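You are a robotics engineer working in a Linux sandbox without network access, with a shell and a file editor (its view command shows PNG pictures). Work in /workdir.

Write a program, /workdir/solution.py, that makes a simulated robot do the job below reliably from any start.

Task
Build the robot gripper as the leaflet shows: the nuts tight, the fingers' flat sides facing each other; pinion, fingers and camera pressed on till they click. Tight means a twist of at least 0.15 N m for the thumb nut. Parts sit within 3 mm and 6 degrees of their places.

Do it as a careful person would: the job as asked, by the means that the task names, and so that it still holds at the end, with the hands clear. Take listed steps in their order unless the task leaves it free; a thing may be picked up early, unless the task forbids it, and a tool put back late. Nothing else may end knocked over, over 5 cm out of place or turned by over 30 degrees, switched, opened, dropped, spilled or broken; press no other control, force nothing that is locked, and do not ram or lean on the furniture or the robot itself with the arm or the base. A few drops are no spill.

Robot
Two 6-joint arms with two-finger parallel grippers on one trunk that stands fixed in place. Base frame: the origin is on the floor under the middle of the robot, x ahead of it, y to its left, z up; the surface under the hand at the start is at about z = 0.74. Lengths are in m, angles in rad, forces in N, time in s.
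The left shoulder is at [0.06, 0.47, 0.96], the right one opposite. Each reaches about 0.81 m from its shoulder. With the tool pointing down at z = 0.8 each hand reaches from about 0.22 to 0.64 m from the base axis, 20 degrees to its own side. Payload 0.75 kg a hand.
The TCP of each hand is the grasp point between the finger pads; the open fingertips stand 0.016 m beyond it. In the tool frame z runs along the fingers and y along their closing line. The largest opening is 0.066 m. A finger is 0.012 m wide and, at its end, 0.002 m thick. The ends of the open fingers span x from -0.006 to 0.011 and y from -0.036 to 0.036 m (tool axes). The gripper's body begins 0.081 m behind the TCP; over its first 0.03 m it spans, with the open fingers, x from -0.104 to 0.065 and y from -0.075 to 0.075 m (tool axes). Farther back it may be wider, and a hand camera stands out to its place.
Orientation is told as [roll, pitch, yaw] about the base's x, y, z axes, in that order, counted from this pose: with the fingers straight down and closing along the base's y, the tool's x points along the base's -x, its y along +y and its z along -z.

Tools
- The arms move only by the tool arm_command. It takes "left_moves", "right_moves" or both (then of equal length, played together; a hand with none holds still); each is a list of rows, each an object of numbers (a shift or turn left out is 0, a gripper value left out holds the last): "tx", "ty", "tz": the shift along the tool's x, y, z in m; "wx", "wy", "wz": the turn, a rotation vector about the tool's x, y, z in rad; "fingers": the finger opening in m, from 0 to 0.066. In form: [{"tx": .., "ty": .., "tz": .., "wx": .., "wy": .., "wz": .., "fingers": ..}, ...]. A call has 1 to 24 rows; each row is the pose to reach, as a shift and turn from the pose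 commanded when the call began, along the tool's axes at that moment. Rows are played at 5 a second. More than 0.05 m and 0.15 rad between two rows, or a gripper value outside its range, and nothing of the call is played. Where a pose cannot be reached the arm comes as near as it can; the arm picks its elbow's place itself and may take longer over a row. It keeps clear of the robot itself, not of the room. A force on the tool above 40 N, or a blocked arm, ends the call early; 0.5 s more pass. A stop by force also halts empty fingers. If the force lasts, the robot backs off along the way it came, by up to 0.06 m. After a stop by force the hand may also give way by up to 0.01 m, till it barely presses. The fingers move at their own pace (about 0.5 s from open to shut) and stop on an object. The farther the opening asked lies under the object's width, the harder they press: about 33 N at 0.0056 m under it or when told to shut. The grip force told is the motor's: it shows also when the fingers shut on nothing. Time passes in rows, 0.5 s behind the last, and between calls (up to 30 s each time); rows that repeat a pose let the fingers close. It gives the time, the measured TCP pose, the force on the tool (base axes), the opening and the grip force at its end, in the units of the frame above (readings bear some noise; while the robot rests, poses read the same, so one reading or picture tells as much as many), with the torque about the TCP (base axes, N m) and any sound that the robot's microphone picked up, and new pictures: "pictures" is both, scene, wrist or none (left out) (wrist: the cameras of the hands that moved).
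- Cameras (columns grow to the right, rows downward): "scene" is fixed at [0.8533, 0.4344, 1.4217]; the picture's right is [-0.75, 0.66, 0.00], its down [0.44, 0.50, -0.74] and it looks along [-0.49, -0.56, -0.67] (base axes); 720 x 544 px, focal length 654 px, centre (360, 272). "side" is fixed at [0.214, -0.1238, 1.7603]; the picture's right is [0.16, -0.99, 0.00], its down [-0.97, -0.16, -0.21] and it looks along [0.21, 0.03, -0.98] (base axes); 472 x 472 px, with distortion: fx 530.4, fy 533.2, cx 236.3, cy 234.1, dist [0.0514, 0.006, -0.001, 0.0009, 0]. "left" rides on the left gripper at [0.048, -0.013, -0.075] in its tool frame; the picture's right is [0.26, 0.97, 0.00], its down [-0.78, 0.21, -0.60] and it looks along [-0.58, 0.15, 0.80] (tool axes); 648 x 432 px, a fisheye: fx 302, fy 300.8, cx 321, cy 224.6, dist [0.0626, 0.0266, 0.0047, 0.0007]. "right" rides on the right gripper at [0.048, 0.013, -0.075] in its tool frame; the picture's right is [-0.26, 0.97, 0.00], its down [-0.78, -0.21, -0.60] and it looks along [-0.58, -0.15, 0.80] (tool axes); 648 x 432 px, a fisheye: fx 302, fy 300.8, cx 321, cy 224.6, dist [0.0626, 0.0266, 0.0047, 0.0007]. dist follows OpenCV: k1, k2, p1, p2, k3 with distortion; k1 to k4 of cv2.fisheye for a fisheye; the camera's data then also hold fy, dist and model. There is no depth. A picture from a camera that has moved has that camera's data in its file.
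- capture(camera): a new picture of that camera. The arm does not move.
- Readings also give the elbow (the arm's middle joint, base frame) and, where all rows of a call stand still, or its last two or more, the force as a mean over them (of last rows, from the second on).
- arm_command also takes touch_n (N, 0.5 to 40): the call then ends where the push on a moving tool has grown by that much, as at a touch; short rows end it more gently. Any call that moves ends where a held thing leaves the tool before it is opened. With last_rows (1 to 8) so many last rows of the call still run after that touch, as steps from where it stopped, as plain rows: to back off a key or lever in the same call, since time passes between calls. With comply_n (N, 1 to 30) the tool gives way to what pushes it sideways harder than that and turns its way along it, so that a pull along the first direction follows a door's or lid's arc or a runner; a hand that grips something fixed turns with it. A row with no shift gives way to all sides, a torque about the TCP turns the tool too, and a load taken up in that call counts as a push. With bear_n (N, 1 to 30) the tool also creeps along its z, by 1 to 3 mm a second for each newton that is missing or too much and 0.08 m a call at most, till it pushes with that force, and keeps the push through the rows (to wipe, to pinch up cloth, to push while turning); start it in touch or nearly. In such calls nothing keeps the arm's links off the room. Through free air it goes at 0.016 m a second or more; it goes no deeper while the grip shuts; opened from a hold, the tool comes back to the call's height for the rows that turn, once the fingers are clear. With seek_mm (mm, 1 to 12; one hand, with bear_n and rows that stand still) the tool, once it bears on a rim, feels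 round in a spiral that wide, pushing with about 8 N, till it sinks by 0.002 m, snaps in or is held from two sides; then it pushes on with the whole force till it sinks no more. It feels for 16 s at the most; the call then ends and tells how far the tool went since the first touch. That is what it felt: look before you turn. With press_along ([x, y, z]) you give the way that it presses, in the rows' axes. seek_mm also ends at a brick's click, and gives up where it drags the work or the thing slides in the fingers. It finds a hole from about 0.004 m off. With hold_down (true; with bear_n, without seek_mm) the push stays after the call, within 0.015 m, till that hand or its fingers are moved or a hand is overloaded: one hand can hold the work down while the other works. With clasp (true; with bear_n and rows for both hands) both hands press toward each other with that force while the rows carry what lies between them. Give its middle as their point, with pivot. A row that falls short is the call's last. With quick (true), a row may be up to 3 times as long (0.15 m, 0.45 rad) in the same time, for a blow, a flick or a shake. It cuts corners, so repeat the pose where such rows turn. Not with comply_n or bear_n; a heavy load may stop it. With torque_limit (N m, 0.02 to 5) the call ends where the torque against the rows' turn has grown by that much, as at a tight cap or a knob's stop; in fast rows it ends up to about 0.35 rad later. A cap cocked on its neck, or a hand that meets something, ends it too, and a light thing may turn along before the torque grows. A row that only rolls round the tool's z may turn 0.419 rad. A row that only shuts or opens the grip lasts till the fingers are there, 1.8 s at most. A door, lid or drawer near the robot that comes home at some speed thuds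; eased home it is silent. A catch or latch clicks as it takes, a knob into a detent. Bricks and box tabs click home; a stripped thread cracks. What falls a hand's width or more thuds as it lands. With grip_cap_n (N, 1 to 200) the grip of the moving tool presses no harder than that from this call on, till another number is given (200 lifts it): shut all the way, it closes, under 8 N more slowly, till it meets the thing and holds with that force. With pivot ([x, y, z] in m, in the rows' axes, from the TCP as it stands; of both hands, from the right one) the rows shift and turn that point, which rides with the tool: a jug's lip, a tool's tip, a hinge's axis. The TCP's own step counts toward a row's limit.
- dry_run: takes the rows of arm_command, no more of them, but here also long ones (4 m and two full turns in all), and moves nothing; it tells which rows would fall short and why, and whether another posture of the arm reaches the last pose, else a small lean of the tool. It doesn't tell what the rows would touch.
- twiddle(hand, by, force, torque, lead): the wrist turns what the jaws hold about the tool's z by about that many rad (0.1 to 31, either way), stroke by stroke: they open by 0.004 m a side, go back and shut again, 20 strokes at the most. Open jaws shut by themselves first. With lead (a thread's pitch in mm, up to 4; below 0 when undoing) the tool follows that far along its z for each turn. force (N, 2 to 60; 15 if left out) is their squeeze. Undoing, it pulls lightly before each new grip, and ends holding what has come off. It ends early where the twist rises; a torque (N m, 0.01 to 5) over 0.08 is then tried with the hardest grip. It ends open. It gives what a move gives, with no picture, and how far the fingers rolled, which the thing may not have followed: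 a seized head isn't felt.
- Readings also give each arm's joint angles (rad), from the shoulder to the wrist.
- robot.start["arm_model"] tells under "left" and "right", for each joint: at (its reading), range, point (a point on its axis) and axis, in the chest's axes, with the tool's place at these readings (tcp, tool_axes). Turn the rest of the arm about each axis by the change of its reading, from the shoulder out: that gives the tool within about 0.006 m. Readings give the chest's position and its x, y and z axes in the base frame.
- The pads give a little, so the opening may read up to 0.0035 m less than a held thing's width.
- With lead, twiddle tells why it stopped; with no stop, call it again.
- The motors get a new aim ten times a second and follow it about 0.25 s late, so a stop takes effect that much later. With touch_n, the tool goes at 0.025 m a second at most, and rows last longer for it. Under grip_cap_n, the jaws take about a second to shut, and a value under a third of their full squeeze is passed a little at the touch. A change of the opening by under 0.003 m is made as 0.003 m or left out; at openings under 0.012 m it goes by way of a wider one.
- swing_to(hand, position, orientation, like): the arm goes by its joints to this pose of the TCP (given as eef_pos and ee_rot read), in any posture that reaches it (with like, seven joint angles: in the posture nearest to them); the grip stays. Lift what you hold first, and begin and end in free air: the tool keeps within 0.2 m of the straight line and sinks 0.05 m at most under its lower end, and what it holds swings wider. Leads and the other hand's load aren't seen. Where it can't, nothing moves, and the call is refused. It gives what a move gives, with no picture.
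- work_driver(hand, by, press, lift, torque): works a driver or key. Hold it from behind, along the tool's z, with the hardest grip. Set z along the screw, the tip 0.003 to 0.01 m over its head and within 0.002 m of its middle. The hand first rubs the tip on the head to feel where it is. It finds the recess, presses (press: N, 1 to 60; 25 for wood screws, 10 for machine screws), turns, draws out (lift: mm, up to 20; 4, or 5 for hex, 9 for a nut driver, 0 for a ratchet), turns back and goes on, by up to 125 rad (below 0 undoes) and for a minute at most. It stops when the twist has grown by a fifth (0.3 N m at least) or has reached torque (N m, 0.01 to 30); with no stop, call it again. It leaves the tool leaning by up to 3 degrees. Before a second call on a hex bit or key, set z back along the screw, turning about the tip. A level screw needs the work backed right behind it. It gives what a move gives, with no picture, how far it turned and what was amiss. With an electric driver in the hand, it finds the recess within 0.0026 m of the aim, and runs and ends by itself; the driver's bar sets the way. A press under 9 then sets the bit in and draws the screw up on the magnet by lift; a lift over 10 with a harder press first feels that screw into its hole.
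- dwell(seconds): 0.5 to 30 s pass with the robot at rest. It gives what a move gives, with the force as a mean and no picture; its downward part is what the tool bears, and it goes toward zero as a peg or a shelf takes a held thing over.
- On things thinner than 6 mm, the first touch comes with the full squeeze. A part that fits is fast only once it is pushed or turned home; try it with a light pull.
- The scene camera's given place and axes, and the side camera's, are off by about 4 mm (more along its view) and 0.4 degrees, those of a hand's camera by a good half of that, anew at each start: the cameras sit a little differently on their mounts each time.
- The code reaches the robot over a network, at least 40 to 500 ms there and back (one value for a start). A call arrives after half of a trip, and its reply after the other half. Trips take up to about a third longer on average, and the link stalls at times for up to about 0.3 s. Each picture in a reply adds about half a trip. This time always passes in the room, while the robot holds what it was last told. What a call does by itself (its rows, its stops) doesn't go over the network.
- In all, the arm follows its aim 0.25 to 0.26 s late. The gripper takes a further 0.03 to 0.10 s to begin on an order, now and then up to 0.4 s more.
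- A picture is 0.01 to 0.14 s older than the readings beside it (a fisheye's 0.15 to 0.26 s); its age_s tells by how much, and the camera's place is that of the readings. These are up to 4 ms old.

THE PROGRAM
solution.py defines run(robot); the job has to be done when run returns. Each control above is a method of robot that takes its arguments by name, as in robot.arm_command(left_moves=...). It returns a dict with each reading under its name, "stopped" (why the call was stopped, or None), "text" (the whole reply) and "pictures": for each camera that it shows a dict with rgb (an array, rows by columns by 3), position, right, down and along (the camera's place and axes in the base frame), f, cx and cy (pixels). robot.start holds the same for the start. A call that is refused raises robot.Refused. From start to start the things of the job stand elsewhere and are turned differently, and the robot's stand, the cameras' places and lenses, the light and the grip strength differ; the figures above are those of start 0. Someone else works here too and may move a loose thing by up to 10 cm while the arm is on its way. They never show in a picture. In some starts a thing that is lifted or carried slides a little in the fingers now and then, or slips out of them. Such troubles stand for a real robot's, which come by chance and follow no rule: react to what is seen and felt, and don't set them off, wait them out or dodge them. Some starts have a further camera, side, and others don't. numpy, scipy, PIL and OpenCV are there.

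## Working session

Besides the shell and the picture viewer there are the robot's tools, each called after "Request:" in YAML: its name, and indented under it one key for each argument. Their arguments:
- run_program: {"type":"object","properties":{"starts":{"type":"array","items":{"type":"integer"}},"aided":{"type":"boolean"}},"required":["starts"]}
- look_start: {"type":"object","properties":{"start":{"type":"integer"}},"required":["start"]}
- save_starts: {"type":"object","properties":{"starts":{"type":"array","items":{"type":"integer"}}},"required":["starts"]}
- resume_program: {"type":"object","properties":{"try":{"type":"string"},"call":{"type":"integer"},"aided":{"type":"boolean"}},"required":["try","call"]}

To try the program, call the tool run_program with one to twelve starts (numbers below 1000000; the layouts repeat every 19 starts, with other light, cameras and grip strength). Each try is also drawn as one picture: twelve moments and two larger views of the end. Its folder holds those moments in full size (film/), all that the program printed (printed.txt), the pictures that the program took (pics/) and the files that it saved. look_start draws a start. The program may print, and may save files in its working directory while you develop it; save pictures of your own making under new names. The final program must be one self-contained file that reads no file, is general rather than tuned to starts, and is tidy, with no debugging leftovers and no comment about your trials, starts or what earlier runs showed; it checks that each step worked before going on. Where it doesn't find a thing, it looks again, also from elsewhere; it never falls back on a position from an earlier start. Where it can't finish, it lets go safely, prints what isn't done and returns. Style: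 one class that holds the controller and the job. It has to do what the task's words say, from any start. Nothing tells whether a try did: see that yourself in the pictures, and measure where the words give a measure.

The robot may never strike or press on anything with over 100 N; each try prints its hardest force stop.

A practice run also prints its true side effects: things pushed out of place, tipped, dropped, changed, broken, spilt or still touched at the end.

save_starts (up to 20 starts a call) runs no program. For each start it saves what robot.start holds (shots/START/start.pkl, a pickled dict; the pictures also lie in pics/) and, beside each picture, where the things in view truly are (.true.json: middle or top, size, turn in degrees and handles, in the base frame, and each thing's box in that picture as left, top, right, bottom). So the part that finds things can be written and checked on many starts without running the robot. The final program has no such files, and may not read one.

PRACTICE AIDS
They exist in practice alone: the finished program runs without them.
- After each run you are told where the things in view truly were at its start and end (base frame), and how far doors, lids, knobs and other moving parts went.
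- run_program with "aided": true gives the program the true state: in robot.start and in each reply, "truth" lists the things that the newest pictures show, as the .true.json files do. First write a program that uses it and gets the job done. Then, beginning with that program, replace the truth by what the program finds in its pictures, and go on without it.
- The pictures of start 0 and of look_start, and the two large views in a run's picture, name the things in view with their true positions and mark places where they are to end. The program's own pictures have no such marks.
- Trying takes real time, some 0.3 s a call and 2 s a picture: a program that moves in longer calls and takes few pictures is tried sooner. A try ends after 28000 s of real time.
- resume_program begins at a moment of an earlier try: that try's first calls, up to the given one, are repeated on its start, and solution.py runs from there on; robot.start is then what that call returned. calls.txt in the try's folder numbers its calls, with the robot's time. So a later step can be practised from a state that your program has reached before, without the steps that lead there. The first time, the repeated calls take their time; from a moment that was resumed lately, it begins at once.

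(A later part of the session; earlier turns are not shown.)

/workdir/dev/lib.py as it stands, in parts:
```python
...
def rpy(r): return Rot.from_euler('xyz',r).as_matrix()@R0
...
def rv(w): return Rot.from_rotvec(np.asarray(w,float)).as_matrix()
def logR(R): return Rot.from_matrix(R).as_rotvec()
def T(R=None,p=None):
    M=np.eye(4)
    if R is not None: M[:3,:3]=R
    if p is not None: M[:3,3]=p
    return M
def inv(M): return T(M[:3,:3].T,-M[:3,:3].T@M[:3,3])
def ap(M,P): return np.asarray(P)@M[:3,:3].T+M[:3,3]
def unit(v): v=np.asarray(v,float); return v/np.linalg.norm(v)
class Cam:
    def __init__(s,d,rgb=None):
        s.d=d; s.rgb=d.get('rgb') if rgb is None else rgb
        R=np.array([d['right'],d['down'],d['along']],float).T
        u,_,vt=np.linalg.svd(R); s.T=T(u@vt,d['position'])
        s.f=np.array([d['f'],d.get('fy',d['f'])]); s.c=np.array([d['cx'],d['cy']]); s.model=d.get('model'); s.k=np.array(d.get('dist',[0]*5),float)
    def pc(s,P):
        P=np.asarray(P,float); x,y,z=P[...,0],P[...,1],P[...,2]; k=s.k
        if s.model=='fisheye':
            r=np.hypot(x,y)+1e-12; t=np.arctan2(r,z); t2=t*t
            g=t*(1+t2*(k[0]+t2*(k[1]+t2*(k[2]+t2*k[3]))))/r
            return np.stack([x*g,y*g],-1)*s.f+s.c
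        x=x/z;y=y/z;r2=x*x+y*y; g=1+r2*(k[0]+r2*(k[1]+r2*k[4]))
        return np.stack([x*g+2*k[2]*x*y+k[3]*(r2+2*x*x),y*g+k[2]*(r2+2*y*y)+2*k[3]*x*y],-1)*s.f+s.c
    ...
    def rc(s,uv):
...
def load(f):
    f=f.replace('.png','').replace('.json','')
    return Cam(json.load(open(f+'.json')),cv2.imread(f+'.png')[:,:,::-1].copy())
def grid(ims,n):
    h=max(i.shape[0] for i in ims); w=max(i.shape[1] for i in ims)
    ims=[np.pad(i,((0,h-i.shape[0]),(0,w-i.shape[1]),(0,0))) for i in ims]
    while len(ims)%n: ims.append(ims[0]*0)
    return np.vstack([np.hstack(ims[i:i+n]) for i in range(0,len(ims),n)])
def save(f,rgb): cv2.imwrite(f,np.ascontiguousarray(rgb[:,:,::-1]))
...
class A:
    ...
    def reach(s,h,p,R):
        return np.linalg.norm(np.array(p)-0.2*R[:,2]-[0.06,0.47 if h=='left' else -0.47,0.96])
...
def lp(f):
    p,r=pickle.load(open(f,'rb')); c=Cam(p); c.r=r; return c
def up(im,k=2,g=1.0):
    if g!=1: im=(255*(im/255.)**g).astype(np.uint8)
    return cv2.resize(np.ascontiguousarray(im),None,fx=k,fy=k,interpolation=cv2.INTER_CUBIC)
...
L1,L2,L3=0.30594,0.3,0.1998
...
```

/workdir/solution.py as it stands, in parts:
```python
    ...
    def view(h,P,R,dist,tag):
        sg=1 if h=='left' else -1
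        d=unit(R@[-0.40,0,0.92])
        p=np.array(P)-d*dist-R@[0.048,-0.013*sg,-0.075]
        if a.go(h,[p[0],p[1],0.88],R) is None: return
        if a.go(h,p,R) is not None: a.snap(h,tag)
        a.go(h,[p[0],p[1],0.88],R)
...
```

View /workdir/tmp/b.png

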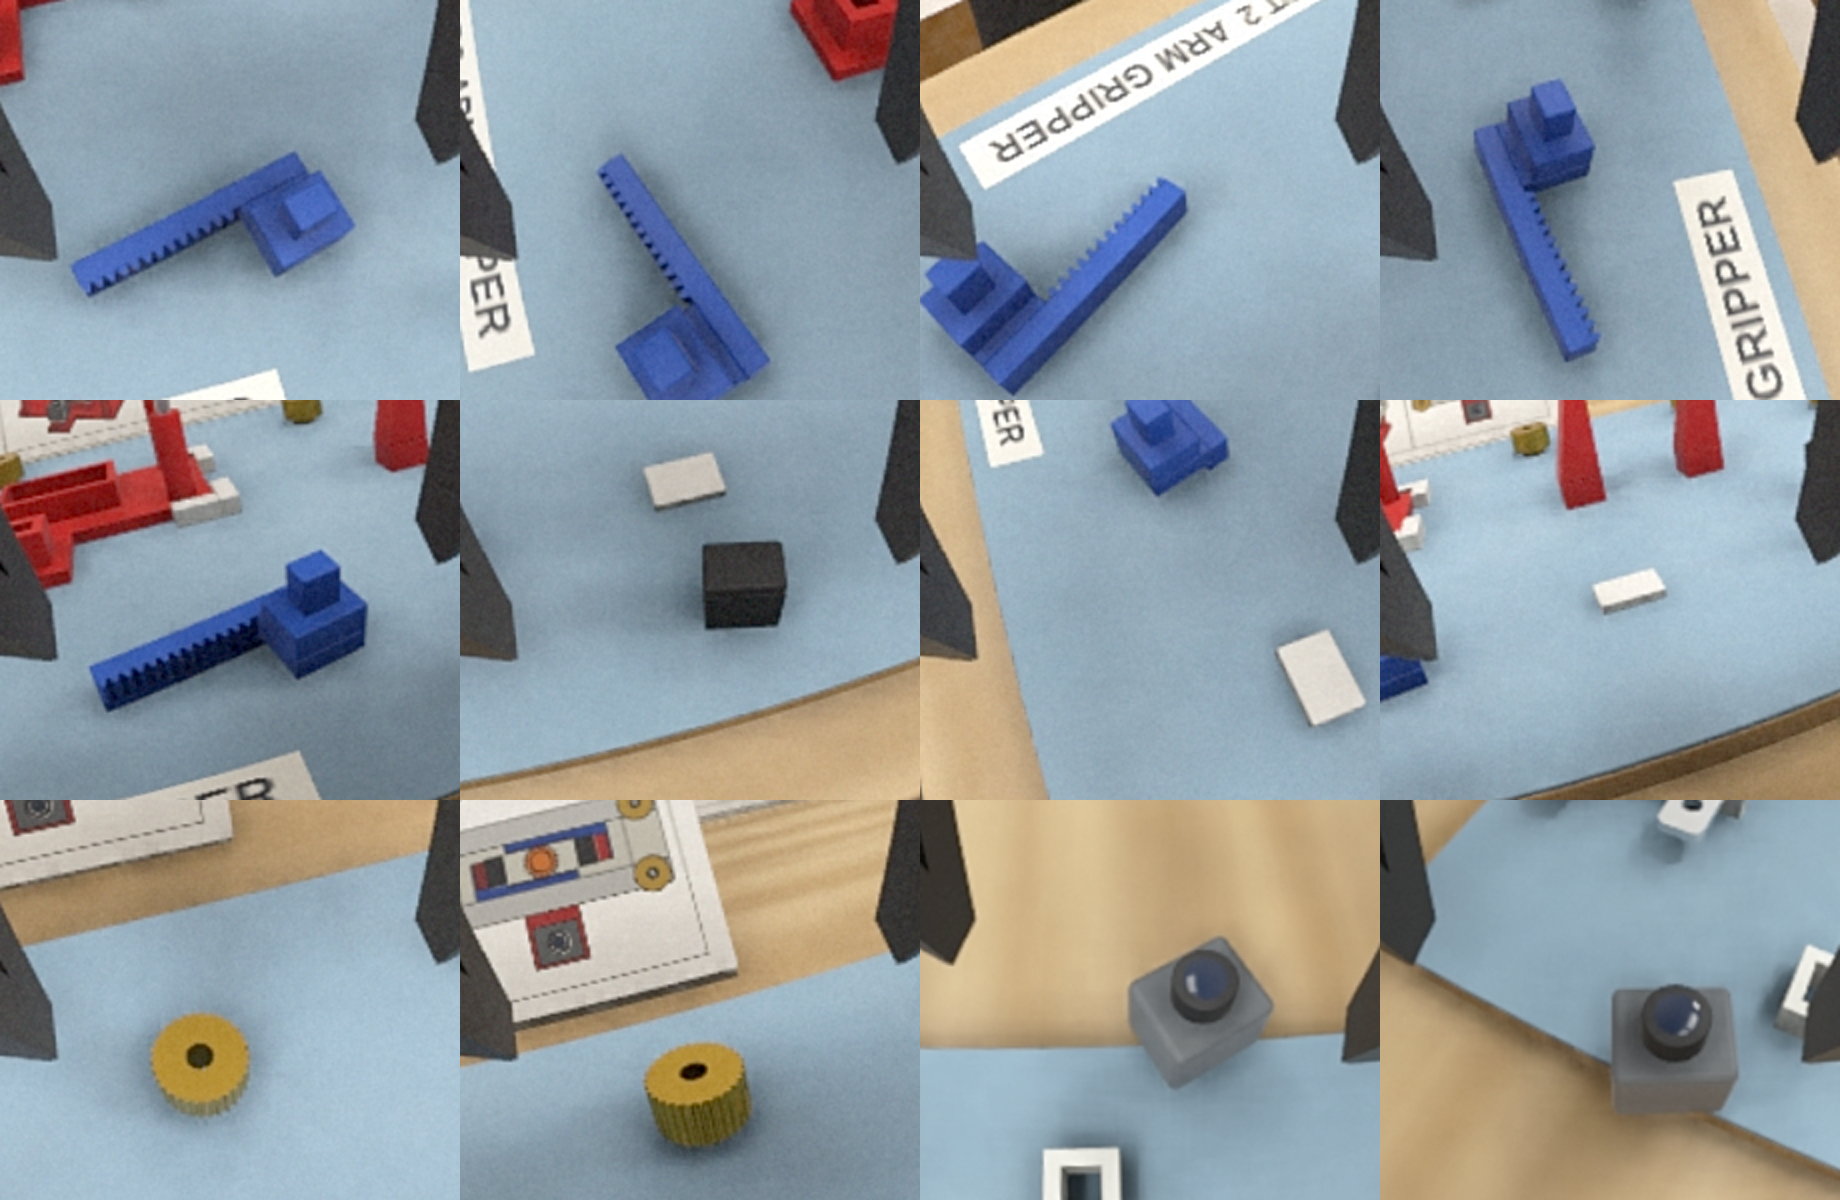

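View /workdir/tmp/a.png

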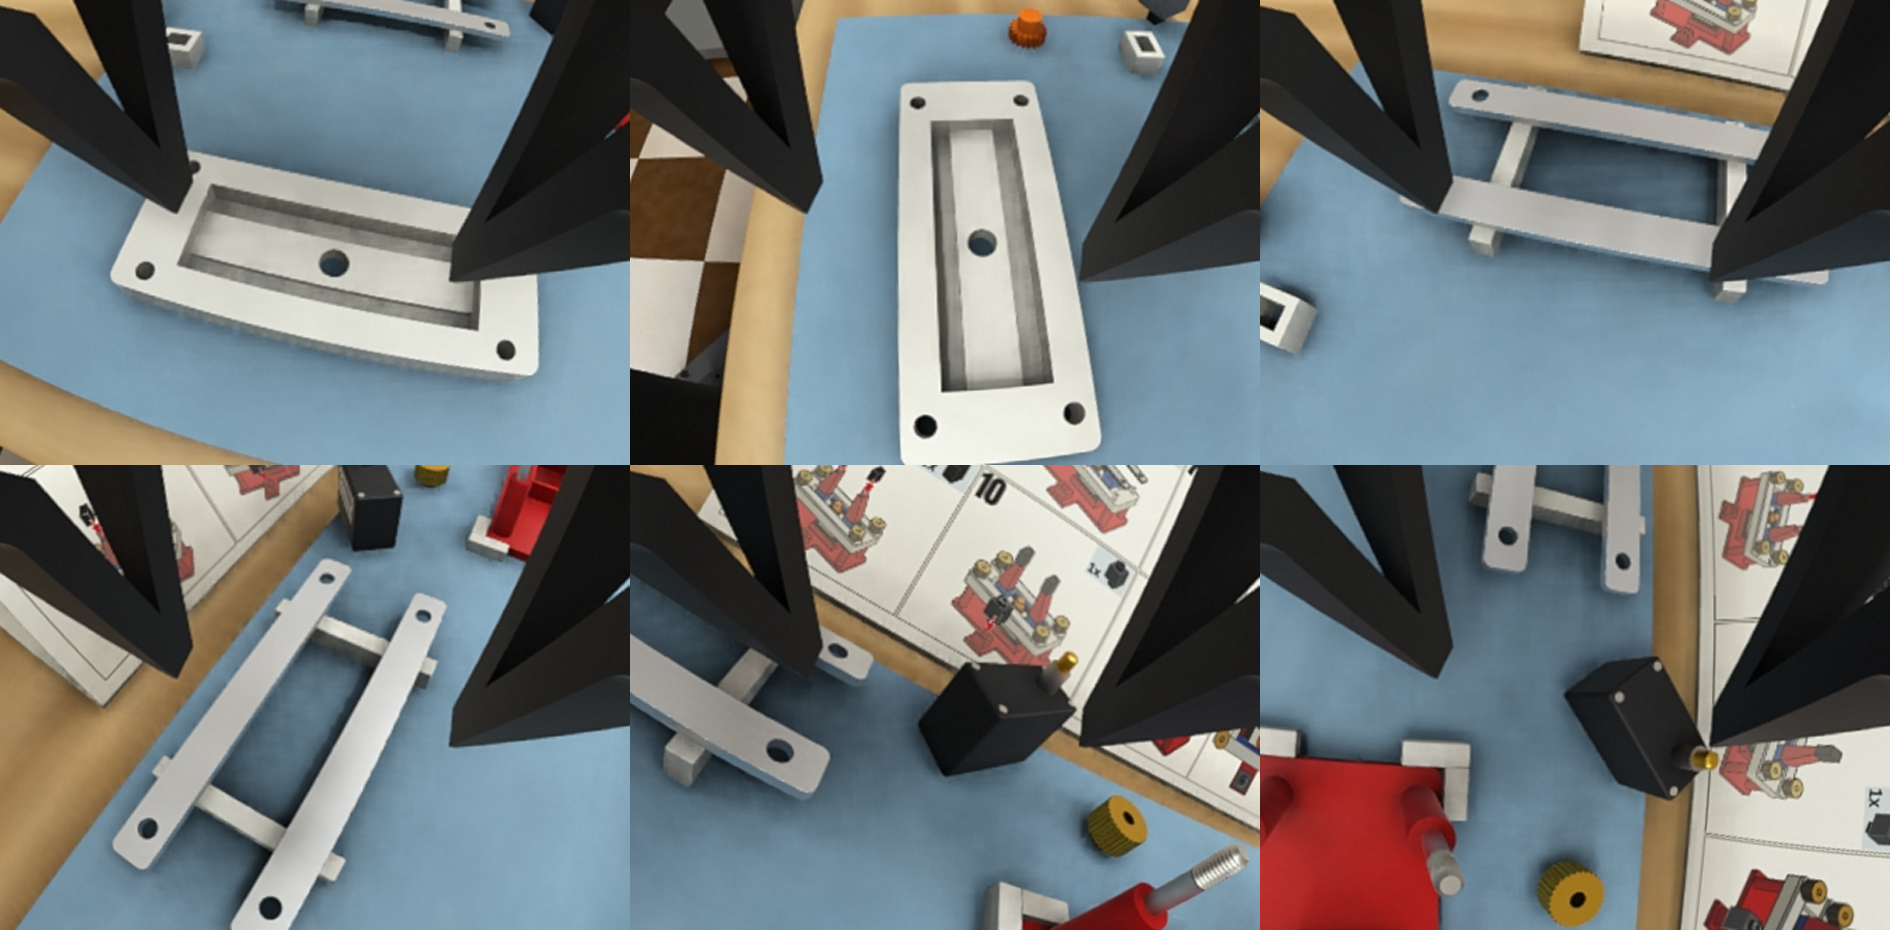

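```bash
cd /workdir/dev; python3 -c "
from lib import *
D='../runs/007_start0/'
ims=[up(lp(D+n+'.pkl').rgb[::-1,::-1],1,0.5) for n in ('open66','open20','open0','grip0','grip1','grip2')]
save('../tmp/b.png',grid(ims,3))
for n in ('open66','open50','open35','open20','open10','open0'): print(lp(D+n+'.pkl').r['right_opening'],lp(D+n+'.pkl').r['right_grip_force'])
"
```

```text
0.066 0.0
0.0499 0.2
0.035 0.1
0.0201 0.1
0.0099 0.1
0.0 25.8
```

View /workdir/tmp/b.png

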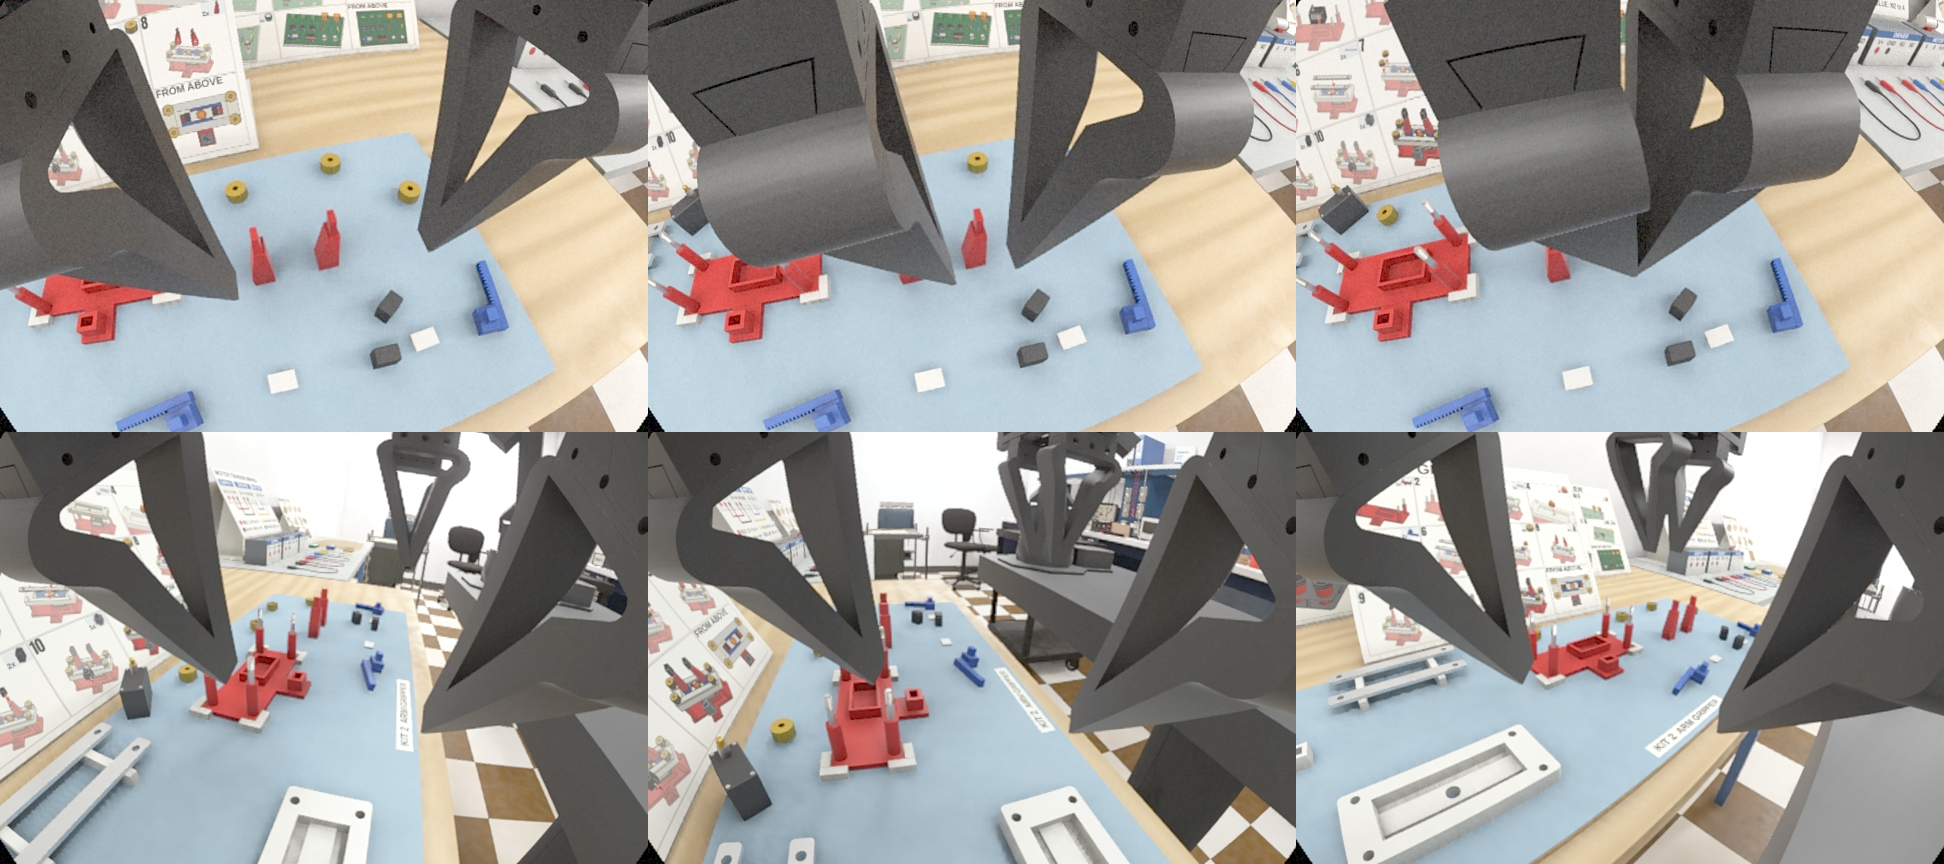

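```bash
cd /workdir/dev; cat > ba0.py <<'EOF'
from lib import *
from scipy.optimize import least_squares
D='../runs/005_start0/'
cs=[lp(D+f'base{k}.pkl') for k in range(4)]
off=[(0,0),(972,0),(0,648),(972,648)]
def px(k,X,Y): return [647-((X-off[k][0]+.5)/1.5-.5),431-((Y-off[k][1]+.5)/1.5-.5)]
obs={ # name: {img:(X,Y)}
'sFR':{0:(615,288),1:(1644,449),2:(471,876),3:(1564,909)},
'sNR':{0:(671,390),1:(1572,581),2:(576,906)},
'sNL':{0:(278,490),2:(432,1233)},
'sFL':{1:(1345,270),2:(291,1161)},
'pFL':{0:(432,405),1:(1437,411),2:(418,1089),3:(1404,1072)},
'pFR':{0:(550,386),1:(1536,477),2:(470,995),3:(1529,1040)},
'pNR':{0:(568,449),1:(1497,536),2:(528,1015),3:(1547,1079)},
'pNL':{0:(446,479),1:(1390,464),2:(483,1121),3:(1418,1113)},
'tNL':{0:(473,600),1:(1317,552),2:(592,1168),3:(1445,1246)},
'tNR':{0:(552,578),1:(1381,603),2:(610,1100),3:(1543,1218)},
'cFL':{0:(474,541),1:(1355,521),2:(552,1128),3:(1441,1163)},
'cNR':{0:(539,563),1:(1367,585),2:(603,1098),3:(1517,1182)},
'cNL':{0:(485,578),1:(1325,553),2:(585,1143),3:(1452,1200)},
}
names=list(obs)
def res(x):
    r=[]
    Ts=[T(rv(x[6*k:6*k+3]),[0,0,0]) for k in range(4)]
    for i,n in enumerate(names):
        P=x[24+3*i:27+3*i]
        for k,XY in obs[n].items():
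            M=cs[k].T.copy(); M[:3,:3]=rv(x[6*k:6*k+3])@M[:3,:3]; M[:3,3]+=x[6*k+3:6*k+6]
            r+=list(cs[k].pc(ap(inv(M),P))-px(k,*XY))
    for k in range(4): r+=list(x[6*k:6*k+3]/0.05)+list(x[6*k+3:6*k+6]/0.005)
    return np.array(r)
x=np.r_[np.zeros(24),np.tile([0.465,-0.095,0.77],len(names))]
s=least_squares(res,x,loss='soft_l1'); x=s.x
np.set_printoptions(precision=1,suppress=True,linewidth=200)
print(np.abs(s.fun).mean()); print(np.c_[np.degrees(x[:24].reshape(4,6)[:,:3]),x[:24].reshape(4,6)[:,3:]*1000])
P=dict(zip(names,x[24:].reshape(-1,3)))
o=(P['sFR']+P['sNR']+P['sFL']+P['sNL'])/4; ey=unit(P['sFL']+P['sNL']-P['sFR']-P['sNR']); ex=P['sFL']+P['sFR']-P['sNL']-P['sNR']; ex=unit(ex-ey*(ex@ey))
R=np.array([ex,ey,np.cross(ex,ey)]); print(o*1000,np.degrees(logR(R.T)))
for n in names: print(n,R@(P[n]-o)*1000)
EOF
python3 ba0.py
python3 -c "
from lib import *
D='../runs/007_start0/'
ims=[up(lp(D+n+'.pkl').rgb[::-1,::-1][0:330,100:600],2,0.45) for n in ('open66','open35')]
save('../tmp/b.png',grid(ims,2))"
```

```text
0.5622350046849349
[[-0.5 -0.2  0.1  1.1  0.5 -1. ]
 [-1.1 -0.  -1.2  0.7  2.2 -0.2]
 [ 0.7 -0.9  0.2  0.3 -2.   1.6]
 [ 0.6  0.7  0.4 -2.2 -0.6 -0.4]]
[ 466.9 -105.6  808.1] [-1.8  3.3  0.1]
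sFR [ 23.5 -64.8   0.5]
sNR [-23.5 -64.5  -0.5]
sNL [-25.2  63.8   0.5]
sFL [25.2 65.5 -0.5]
pFL [ 19.7  14.9 -55.1]
pFR [ 18.5 -39.6 -54.8]
pNR [-12.3 -38.1 -53.9]
pNL [-13.3  14.8 -52.8]
tNL [-62.   16.  -65.7]
tNR [-60.7 -16.7 -68.8]
cFL [-41.4   9.6 -50.5]
cNR [-56.9 -10.8 -50.9]
cNL [-56.7   9.7 -50.9]
```

View /workdir/tmp/b.png

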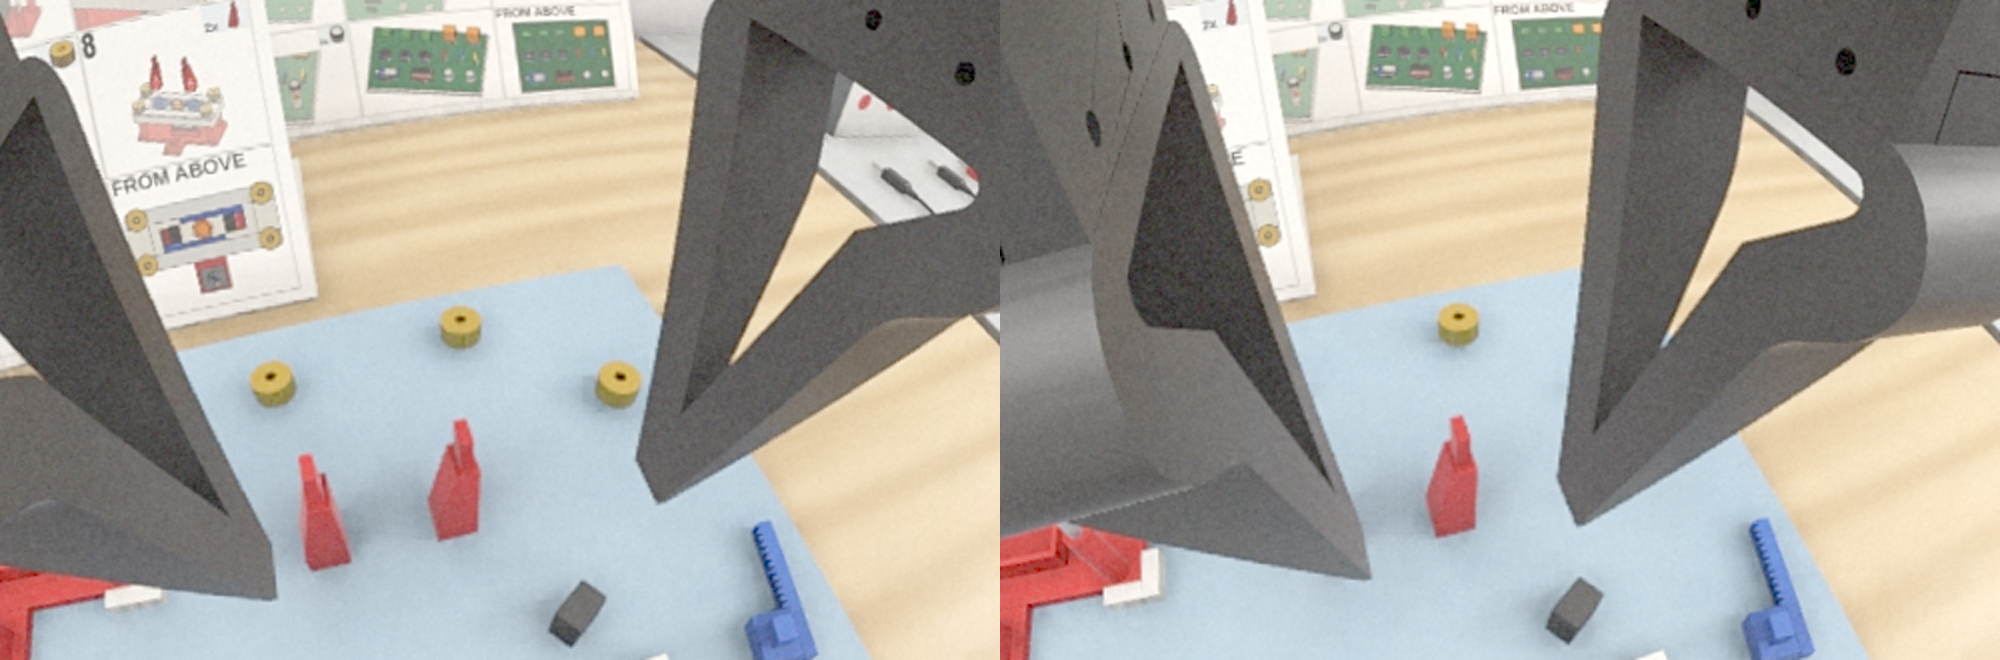

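```bash
cd /workdir/dev; cat > fg0.py <<'EOF'
from lib import *
D='../runs/007_start0/'
c=lp(D+'open66.pkl'); M=T(rpy(c.r['right_ee_rot']),c.r['right_eef_pos']); X=inv(M)@c.T
np.set_printoptions(precision=1,suppress=True,linewidth=200)
print(X[:3,3]*1000, X[:3,:3].round(4).tolist())
def px(a,b): return [647-((a%1000+.5)/2-.5+100),431-((b+.5)/2-.5)]
pts={'tipfar':[(272,546),(637,459),(1365,534),(1559,479)],'tipnear':[(275,598),(661,502),(1371,578),(1581,526)],'apex':[(229,516),(682,412),(1336,497),(1596,432)],
'holetop':[(35,98),(752,22),(1182,63),(1645,16)],'holec':[None,(857,230),(1216,331),(1743,244)],'bulge':[(52,503),(884,321),(1245,464),(1775,344)],'screw':[None,(873,19),None,(1753,8)],'screw2':[None,(964,73),(1128,57),(1846,62)]}
for n,l in pts.items():
    A=[];b=[]
    for uv,sg,o in zip(l,(1,-1,1,-1),(.033,.033,.0175,.0175)):
        if uv is None: continue
        d=X[:3,:3]@c.rc(px(*uv)); P=np.eye(3)-np.outer(d,d)
        A.append(P@np.diag([1,sg,1.])); b.append(P@(X[:3,3]-[0,sg*o,0]))
    A=np.vstack(A);b=np.hstack(b); x=np.linalg.lstsq(A,b,rcond=None)[0]; print(n,x*1000,np.abs(A@x-b).max()*1000)
print('with camera y offset free')
from scipy.optimize import least_squares
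def res(x):
    r=[]
    for i,(n,l) in enumerate(pts.items()):
        for uv,sg,o in zip(l,(1,-1,1,-1),(.033,.033,.0175,.0175)):
            if uv is None: continue
            P=x[3+3*i:6+3*i]*[1,sg,1]+[0,sg*o+x[0],0]
            r+=list(c.pc(rv([x[1],0,x[2]])@ap(inv(X),P))-px(*uv))
    return np.r_[r,x[1:3]/0.005]
s=least_squares(res,np.zeros(3+3*len(pts)));print(np.abs(s.fun).max(),s.x[:3]*1000);print(s.x[3:].reshape(-1,3)*1000)
EOF
python3 fg0.py
```

```text
[ 47.   12.3 -74.3] [[-0.2534, -0.7758, -0.5778], [0.9674, -0.2029, -0.1518], [0.0005, -0.5974, 0.8019]]
tipfar [ 5.5 -2.7  7.3] 1.1030906395360953
tipnear [13.6 -2.2  7.3] 1.087567428081934
apex [ 7.6 -0.6 -7.9] 1.1533813155267225
holetop [-10.4   4.5 -55.9] 0.9306665567311119
holec [ 14.6   3.8 -45. ] 0.3968173573285876
bulge [ 23.    3.  -40.7] 0.7192030556132865
screw [  1.1   9.4 -60.9] 0.07159160510208928
screw2 [ 18.    2.3 -63.9] 1.7437854095314274
with camera y offset free
12.556484902427314 [-2.  18.8  3.3]
[[  0.1  -0.6  13.9]
 [  9.1  -0.2  13.7]
 [  2.5   1.8  -2.3]
 [-17.8   8.1 -54.9]
 [ 10.5   6.4 -42.7]
 [ 19.9   5.9 -37.8]
 [  0.7   7.4 -62.1]
 [ 13.8   5.3 -63.8]]
```

```bash
cd /workdir/dev; cat > geo.py <<'EOF'
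from types import SimpleNamespace as Rec
import cv2
import numpy as np
from scipy.spatial.transform import Rotation

MM = 0.001
UP = np.array([0.0, 0.0, 1.0])


# ---------------------------------------------------------------- rigid motions

def unit(v):
    v = np.asarray(v, float)
    return v / (np.linalg.norm(v, axis=-1, keepdims=True) + 1e-12)


def turn(w):
    """Rotation matrix of a rotation vector."""
    return cv2.Rodrigues(np.array(w, float))[0]


def turn_vector(R):
    return Rotation.from_matrix(R).as_rotvec()


def angle_of(R):
    return float(np.arccos(np.clip((np.trace(R[:3, :3]) - 1) / 2, -1, 1)))


def rot_x(a):
    return turn([a, 0, 0])


def rot_y(a):
    return turn([0, a, 0])


def rot_z(a):
    return turn([0, 0, a])


def pose(R=None, p=None):
    M = np.eye(4)
    if R is not None:
        M[:3, :3] = R
    if p is not None:
        M[:3, 3] = p
    return M


def shift(p):
    return pose(None, p)


def inverse(M):
    return pose(M[:3, :3].T, -M[:3, :3].T @ M[:3, 3])


def move(M, points):
    return np.asarray(points) @ M[:3, :3].T + M[:3, 3]


def twist(x):
    """Pose of a six-vector: shift, then rotation vector."""
    return pose(turn(x[3:6]), x[:3])


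def twist_of(M):
    return np.r_[M[:3, 3], turn_vector(M[:3, :3])]


# ---------------------------------------------------------------- cameras

def lens_of(picture):
    return Rec(f=np.array([picture['f'], picture.get('fy', picture['f'])]),
               c=np.array([picture['cx'], picture['cy']]),
               k=np.array(picture.get('dist', np.zeros(5)), float),
               fisheye=picture.get('model') == 'fisheye')


def place_of(picture):
    u, _, vt = np.linalg.svd(np.array([picture['right'], picture['down'], picture['along']], float).T)
    return pose(u @ vt, picture['position'])


def project(lens, points):
    """Pixels of points given in the camera's axes."""
    x, y, z, k = points[..., 0], points[..., 1], points[..., 2], lens.k
    if lens.fisheye:
        r = np.hypot(x, y) + 1e-12
        t = np.arctan2(r, z)
        s = t * t
        g = t * (1 + s * (k[0] + s * (k[1] + s * (k[2] + s * k[3])))) / r
        return np.stack([x * g, y * g], -1) * lens.f + lens.c
    z = np.maximum(z, 1e-3)
    x, y = x / z, y / z
    s = x * x + y * y
    g = 1 + s * (k[0] + s * (k[1] + s * k[4]))
    return np.stack([x * g + 2 * k[2] * x * y + k[3] * (s + 2 * x * x),
                     y * g + k[2] * (s + 2 * y * y) + 2 * k[3] * x * y], -1) * lens.f + lens.c


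def rays(lens, pixels):
    """Unit rays, in the camera's axes, through pixels."""
    q, k = (np.asarray(pixels, float) - lens.c) / lens.f, lens.k
    if lens.fisheye:
        d = np.linalg.norm(q, axis=-1) + 1e-12
        t = d.copy()
        for _ in range(6):
            s = t * t
            t = t - ((t * (1 + s * (k[0] + s * (k[1] + s * (k[2] + s * k[3])))) - d)
                     / (1 + s * (3 * k[0] + s * (5 * k[1] + s * (7 * k[2] + s * 9 * k[3])))))
        return np.concatenate([q * (np.sin(t) / d)[..., None], np.cos(t)[..., None]], -1)
    v = np.concatenate([q, np.ones(q.shape[:-1] + (1,))], -1)
    for _ in range(6):
        v[..., :2] += q - (project(lens, v) - lens.c) / lens.f
    return unit(v)


def pixel_jacobian(lens, points):
    """Pixels, and their derivatives by the points (n, 2, 3)."""
    px = project(lens, points)
    return px, np.stack([(project(lens, points + 1e-6 * e) - px) * 1e6 for e in np.eye(3)], -1)


def sample(image, px):
    """Bilinear samples of an image at an (n, m, 2) array of pixels."""
    return cv2.remap(image, px.astype(np.float32), None, cv2.INTER_LINEAR, borderMode=cv2.BORDER_REPLICATE)


# ---------------------------------------------------------------- shapes (given in mm, kept in m)

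def outline(x0, x1, y0, y1, z, r=0.0):
    """A rectangle at height z, with corners rounded by r."""
    corners = [(x1 - r, y1 - r), (x0 + r, y1 - r), (x0 + r, y0 + r), (x1 - r, y0 + r)]
    arc = np.linspace(0, np.pi / 2, 5) if r else [0.0]
    return np.array([(x + r * np.cos(a + i * np.pi / 2), y + r * np.sin(a + i * np.pi / 2), z)
                     for i, (x, y) in enumerate(corners) for a in arc])


def circle(x, y, z, r, n=24):
    a = np.arange(n) * 2 * np.pi / n
    r = r * 2 / (1 + np.cos(np.pi / n))
    return np.stack([x + r * np.cos(a), y + r * np.sin(a), np.full(n, float(z))], -1)


def block(x0, x1, y0, y1, z0, z1, r=0.0):
    return outline(x0, x1, y0, y1, z0, r), outline(x0, x1, y0, y1, z1, r)


def rod(x, y, r, z0, z1, r1=None):
    return circle(x, y, z0, r), circle(x, y, z1, r if r1 is None else r1)


def frame(outer, inner, z0, z1):
    """Four walls between two rectangles (x0, x1, y0, y1)."""
    (a, b, c, d), (e, f, g, h) = outer, inner
    return [block(a, e, c, d, z0, z1), block(f, b, c, d, z0, z1),
            block(a, b, c, g, z0, z1), block(a, b, h, d, z0, z1)]


def depth_in(shape, points):
    """How far points lie inside a shape; outside, minus a lower bound of their distance."""
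    h = points @ shape.normals.T - shape.offsets
    return -np.maximum.reduceat(h, shape.starts, axis=-1).min(-1)


def make_shape(solids, rings=(), step=1.0):
    """A body of convex solids (bottom and top polygon each), with points along all its edges.

    rings are rims of holes: (polygon, sign of the z normal of the face they lie in)."""
    vertices, normals, offsets, starts, edges = [], [], [], [], []
    for low, high in solids:
        n, first = len(low), len(vertices)
        vertices += [*low, *high]
        side = unit(np.cross(np.roll(low, -1, 0) - low + np.roll(high, -1, 0) - high,
                             high - low + np.roll(high - low, -1, 0)))
        starts.append(len(normals))
        normals += [*side, -UP, UP]
        offsets += [*(side * low).sum(1), -low[0, 2], high[0, 2]]
        for i in range(n):
            j = (i + 1) % n
            edges += [(first + i, first + j, side[i], -UP, 0), (first + n + i, first + n + j, side[i], UP, 0),
                      (first + i, first + n + i, side[i], side[i - 1], int(side[i] @ side[i - 1] > 0.9))]
    for ring, sign in rings:
        n, first = len(ring), len(vertices)
        vertices += [*ring]
        edges += [(first + i, first + (i + 1) % n, sign * UP, sign * UP, 2) for i in range(n)]
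    V = np.array(vertices) * MM
    shape = Rec(solids=[np.vstack(s) * MM for s in solids], normals=np.array(normals),
                offsets=np.array(offsets) * MM, starts=np.array(starts))
    shape.corners = np.vstack(shape.solids)
    low, high = shape.corners.min(0), shape.corners.max(0)
    shape.middle, shape.radius = (low + high) / 2, np.linalg.norm(high - low) / 2
    a, b, n1, n2, kind = (np.array(column) for column in zip(*edges))
    count = np.maximum(1, np.round(np.linalg.norm(V[b] - V[a], axis=1) / (step * MM))).astype(int)
    edge = np.repeat(np.arange(len(a)), count)
    along = np.concatenate([(np.arange(c) + 0.5) / c for c in count])[:, None]
    a, b, n1, n2, kind = a[edge], b[edge], n1[edge], n2[edge], kind[edge]
    P = V[a] * (1 - along) + V[b] * along
    inside = sum(depth_in(shape, P + 0.05 * MM * (i * n1 + j * n2)) > 0 for i in (-1, 1) for j in (-1, 1))
    keep = (kind == 2) | np.where(kind == 1, depth_in(shape, P + 0.05 * MM * (n1 + n2)) < 0, inside % 2 == 1)
    keep[np.setdiff1d(np.flatnonzero(keep), np.flatnonzero(keep)[
        np.unique(np.round(P[keep] / (0.3 * step * MM)), axis=0, return_index=True)[1]])] = False
    shape.points, shape.tangents = P[keep], unit(V[b] - V[a])[keep]
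    shape.n1, shape.n2, shape.kind, shape.edge = n1[keep], n2[keep], kind[keep], edge[keep]
    shape.convex = (inside == 1)[keep] | (shape.kind == 1)
    shape.a, shape.b, shape.along = a[keep], b[keep], along[keep]
    return shape


def blocked(shape, eye, points, skin=0.15 * MM):
    """Which points the shape hides from the eye (all in the shape's axes)."""
    d = points - eye
    out = np.zeros(len(points), bool)
    to_middle = shape.middle - eye
    near = np.linalg.norm(np.cross(unit(d), to_middle), axis=1) < shape.radius + abs(skin)
    if near.any():
        slope = (d[near] @ shape.normals.T).astype(np.float32)
        slope[np.abs(slope) < 1e-9] = 1e-9
        t = (shape.offsets - skin - shape.normals @ eye).astype(np.float32) / slope
        enter = np.maximum.reduceat(np.where(slope < 0, t, np.float32(0)), shape.starts, axis=1)
        leave = np.minimum.reduceat(np.where(slope > 0, t, np.float32(1)), shape.starts, axis=1)
        out[near] = (enter < leave).any(1)
    return out


def seen_edges(view, shape, M, covers=()):
    """Indices of the edge points of a shape, at M in the camera's axes, that the view shows.

    covers are (shape, pose in the camera's axes, margin) of what may stand in front."""
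    eye = inverse(M)[:3, 3]
    d = unit(eye - shape.points)
    f1, f2 = (d * shape.n1).sum(1), (d * shape.n2).sum(1)
    facing = np.where(shape.kind == 1, f1 * f2 < 0, np.maximum(f1, f2) > 0.03)
    i = np.flatnonzero(facing | ~shape.convex & (shape.kind == 0))
    P = move(M, shape.points[i])
    px = project(view.lens, P)
    h, w = view.image.shape[:2]
    i = i[(P[:, 2] > 0.01) & (px > 4).all(1) & (px < (w - 5, h - 5)).all(1) & (np.hypot(*(px - view.lens.c).T) < 350)]
    i = i[~blocked(shape, eye, shape.points[i])]
    for other, N, margin in covers:
        back = inverse(N)
        i = i[~blocked(other, back[:3, 3], move(back @ M, shape.points[i]), -margin)]
    return i


def edge_lines(view, shape, M, i):
    """Pixels of edge points, the edges' normals there, and how a twist of the shape moves them along these."""
    R = M[:3, :3]
    px, J = pixel_jacobian(view.lens, move(M, shape.points[i]))
    t = unit(np.einsum('nij,nj->ni', J, shape.tangents[i] @ R.T))
    normal = np.stack([-t[:, 1], t[:, 0]], -1)
    by_shift = np.einsum('ni,nij->nj', normal, J) @ R
    return px, normal, np.hstack([by_shift, np.cross(shape.points[i], by_shift)])


def edge_profiles(view, px, normal, edge, reach):
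    """Strength of the picture's edges along each normal, in half pixels out to the reach."""
    s = np.arange(-reach - 1, reach + 1.01, 0.5)
    colours = sample(view.image, px[:, None] + normal[:, None] * s[None, :, None])
    slope = colours[:, 2:] - colours[:, :-2]
    total, count = slope.copy(), np.ones(len(px))
    for k in (1, 2):
        same = edge[k:] == edge[:-k]
        total[k:][same] += slope[:-k][same]
        total[:-k][same] += slope[k:][same]
        count[k:] += same
        count[:-k] += same
    return s[1:-1], np.sqrt((total ** 2).sum(-1)) / count[:, None]


def edge_offsets(view, px, normal, edge, sigma):
    """For each point the offset of the picture's best edge along its normal, and a weight."""
    s, g = edge_profiles(view, px, normal, edge, np.ceil(2.5 * sigma))
    left, mid, right = g[:, :-2], g[:, 1:-1], g[:, 2:]
    strength = mid ** 2 / (mid ** 2 + view.faint ** 2)
    merit = np.where((mid >= left) & (mid > right), strength * np.exp(-0.5 * (s[1:-1] / sigma) ** 2), 0)
    rows, best = np.arange(len(px)), merit.argmax(1)
    a, b, c = left[rows, best], mid[rows, best], right[rows, best]
    offset = s[1:-1][best] + 0.25 * np.clip((c - a) / np.maximum(2 * b - a - c, 1e-6), -1, 1)
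    return offset, np.where(merit[rows, best] > 0, strength[rows, best], 0)


def make_view(picture):
    rgb = np.asarray(picture['rgb'])
    image = cv2.GaussianBlur(rgb.astype(np.float32), (0, 0), 0.7)
    return Rec(rgb=rgb, image=image, lens=lens_of(picture), told=place_of(picture), faint=6.0)
EOF
cat > dims.py <<'EOF'
from geo import *
import pickle, lib
np.set_printoptions(precision=2,suppress=True,linewidth=200)
def vload(f):
    p,r=pickle.load(open(f,'rb')); v=make_view(p); v.r=r; v.name=f
    v.hand=[h for h in('left','right') if np.linalg.norm(np.array(r[h+'_eef_pos'])-p['position'])<0.1][0]
    v.tool=pose(lib.rpy(r[v.hand+'_ee_rot']),r[v.hand+'_eef_pos']); v.X=inverse(v.tool)@v.told; v.opening=r[v.hand+'_opening']
    return v
JAW=make_shape([(outline(-22,24,3,27,-42),outline(-2,11,-1.5,3,15)),(outline(-27,30,3,32,-80),outline(-22,30,3,30,-42))])
def jaws(v):
    return [(JAW,inverse(v.X)@pose(np.diag([1,s,1.]),[0,s*v.opening/2-0.002*(v.hand=='right'),0]),0.002) for s in(1,-1)]
def verts(b):
    s,r=b[0],(b[1] if len(b)>1 else [])
    return np.vstack([np.vstack(x) for x in s]+[x[0] for x in r])*MM
def draw(v,shape,M,k=3,covers=None,g=0.7,pad=15,box=None):
    i=seen_edges(v,shape,M,jaws(v) if covers is None else covers); px=project(v.lens,move(M,shape.points[i]))
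    a=np.maximum(px.min(0).astype(int)-pad,0); b=px.max(0).astype(int)+pad
    im=lib.up(v.rgb[a[1]:b[1],a[0]:b[0]],k,g)
    for p in (px-a+0.5)*k-0.5: cv2.circle(im,tuple(int(round(t*16)) for t in p),10,(0,255,0),-1,cv2.LINE_AA,4)
    return np.ascontiguousarray(im[::-1,::-1])
def fitdims(build,p,views,Ms,fixed=(),sigmas=(5,4,3,2,2,1.5,1.5,1,1,1),free_from=2,sd=1.0,ct=None):
    names=[n for n in p if n not in fixed]; p0=dict(p); p=dict(p); Ms=list(Ms)
    for it,sg in enumerate(sigmas):
        b=build(Rec(**p)); sh=make_shape(*b); V=verts(b)
        dV=[(verts(build(Rec(**{**p,n:p[n]+0.01})))-V)/0.01 for n in names]
        N=6*len(views)+len(names); H=np.zeros((N,N)); gr=np.zeros(N); rms=[]
        for k,(v,M) in enumerate(zip(views,Ms)):
            i=seen_edges(v,sh,M,jaws(v)+(ct(v,M) if ct else [])); px,n,J=edge_lines(v,sh,M,i); o,w=edge_offsets(v,px,n,sh.edge[i],sg)
            w=w/(1+(o/(0.6*sg))**2)
            A=np.zeros((len(i),N)); A[:,6*k:6*k+6]=J
            for j,d in enumerate(dV): A[:,6*len(views)+j]=((d[sh.a[i]]*(1-sh.along[i])+d[sh.b[i]]*sh.along[i])*J[:,:3]).sum(1)
            H+=A.T@(A*w[:,None]); gr+=A.T@(w*o); rms.append(np.sqrt((w*o*o).sum()/w.sum()))
            H[6*k:6*k+6,6*k:6*k+6]+=np.diag([1/0.003**2]*3+[1/0.05**2]*3)
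        for j,n in enumerate(names):
            q=6*len(views)+j; l=1/sd**2 if it>=free_from else 1e8; H[q,q]+=l; gr[q]+=l*(p0[n]-p[n])
        x=np.linalg.solve(H,gr)
        Ms=[M@twist(x[6*k:6*k+6]) for k,M in enumerate(Ms)]
        for j,n in enumerate(names): p[n]+=x[6*len(views)+j]
    s=np.sqrt(np.diag(np.linalg.inv(H)))[6*len(views):]
    print('rms',np.array(rms)); print(', '.join(f'{n}={p[n]:.2f}({e:.2f})' for n,e in zip(names,s)))
    return p,Ms,make_shape(*build(Rec(**p)))
def coarse(v,sh,M,R=25):
    i=seen_edges(v,sh,M,jaws(v)); px,n,J=edge_lines(v,sh,M,i)
    gx=cv2.Sobel(v.image,-1,1,0)/8; gy=cv2.Sobel(v.image,-1,0,1)/8
    best=None
    d=np.stack(np.meshgrid(np.arange(-R,R+1.),np.arange(-R,R+1.)),-1).reshape(-1,2)
    q=px[None]+d[:,None]
    g=np.linalg.norm(sample(gx,q)*n[None,:,0:1]+sample(gy,q)*n[None,:,1:2],axis=-1); s=(g/(g+8)).mean(1)
    c=move(M,sh.middle); r=rays(v.lens,project(v.lens,c)+d[s.argmax()]); 
    return pose(turn(np.cross(unit(c),r)))@M
EOF
cat > f1.py <<'EOF'
from dims import *
D='../runs/005_start0/'
def track(p):
    s=[block(-p.W,p.W,-p.L,p.L,0,p.f,p.r)]
    o=outline(-p.W,p.W,-p.L,p.L,0,p.r)
    def part(idx,extra):
        q=np.vstack([o[idx],extra]); return q+[0,0,p.f],q+[0,0,p.H]
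    s+=[part(list(range(0,10)),[[-p.W,p.l,0],[p.W,p.l,0]]),part(list(range(10,20)),[[p.W,-p.l,0],[-p.W,-p.l,0]]),block(p.w,p.W,-p.l-1,p.l+1,p.f,p.H),block(-p.W,-p.w,-p.l-1,p.l+1,p.f,p.H)]
    s+=[block(-p.rw,p.rw,-p.l-1,p.l+1,p.f,p.rh)]
    return s,[(circle(a*p.hx,b*p.hy,p.H,p.hr),1) for a in(1,-1) for b in(1,-1)]+[(circle(0,0,p.rh,p.cr),1)]
if __name__=='__main__':
    vs=[vload(D+f'track{k}.pkl') for k in range(3)]
    p=dict(W=30,L=74,H=15.5,f=4,r=4,w=15,l=53,rw=8,rh=6,hx=23,hy=64,hr=3.3,cr=5)
    sh=make_shape(*track(Rec(**p)))
    Ms=[coarse(v,sh,inverse(v.told)@shift([0.348,0.115,0.75])) for v in vs]
    p,Ms,sh=fitdims(track,p,vs,Ms,fixed=('L',),sigmas=(8,8,6,6,5,4,3,2,2,1.5,1.5,1,1,1),free_from=3)
    for v,M in zip(vs,Ms): print(twist_of(v.told@M)*[1000,1000,1000,57.3,57.3,57.3])
    lib.save('../tmp/a.png',lib.grid([draw(v,sh,M,g=1.3) for v,M in zip(vs,Ms)],3))
EOF
python3 f1.py
```

```text
rms [0.22 0.46 0.64]
W=29.98(0.05), H=14.24(0.35), f=8.26(0.34), r=4.22(0.23), w=14.79(0.04), l=51.83(0.06), rw=8.00(1.00), rh=6.00(1.00), hx=22.45(0.07), hy=61.98(0.07), hr=3.38(0.04), cr=5.00(1.00)
[346.44 122.33 751.54   1.79   0.62   2.4 ]
[348.97 120.03 752.41   1.64   0.03   2.31]
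[348.37 124.54 751.43   1.48   2.69   2.46]
```

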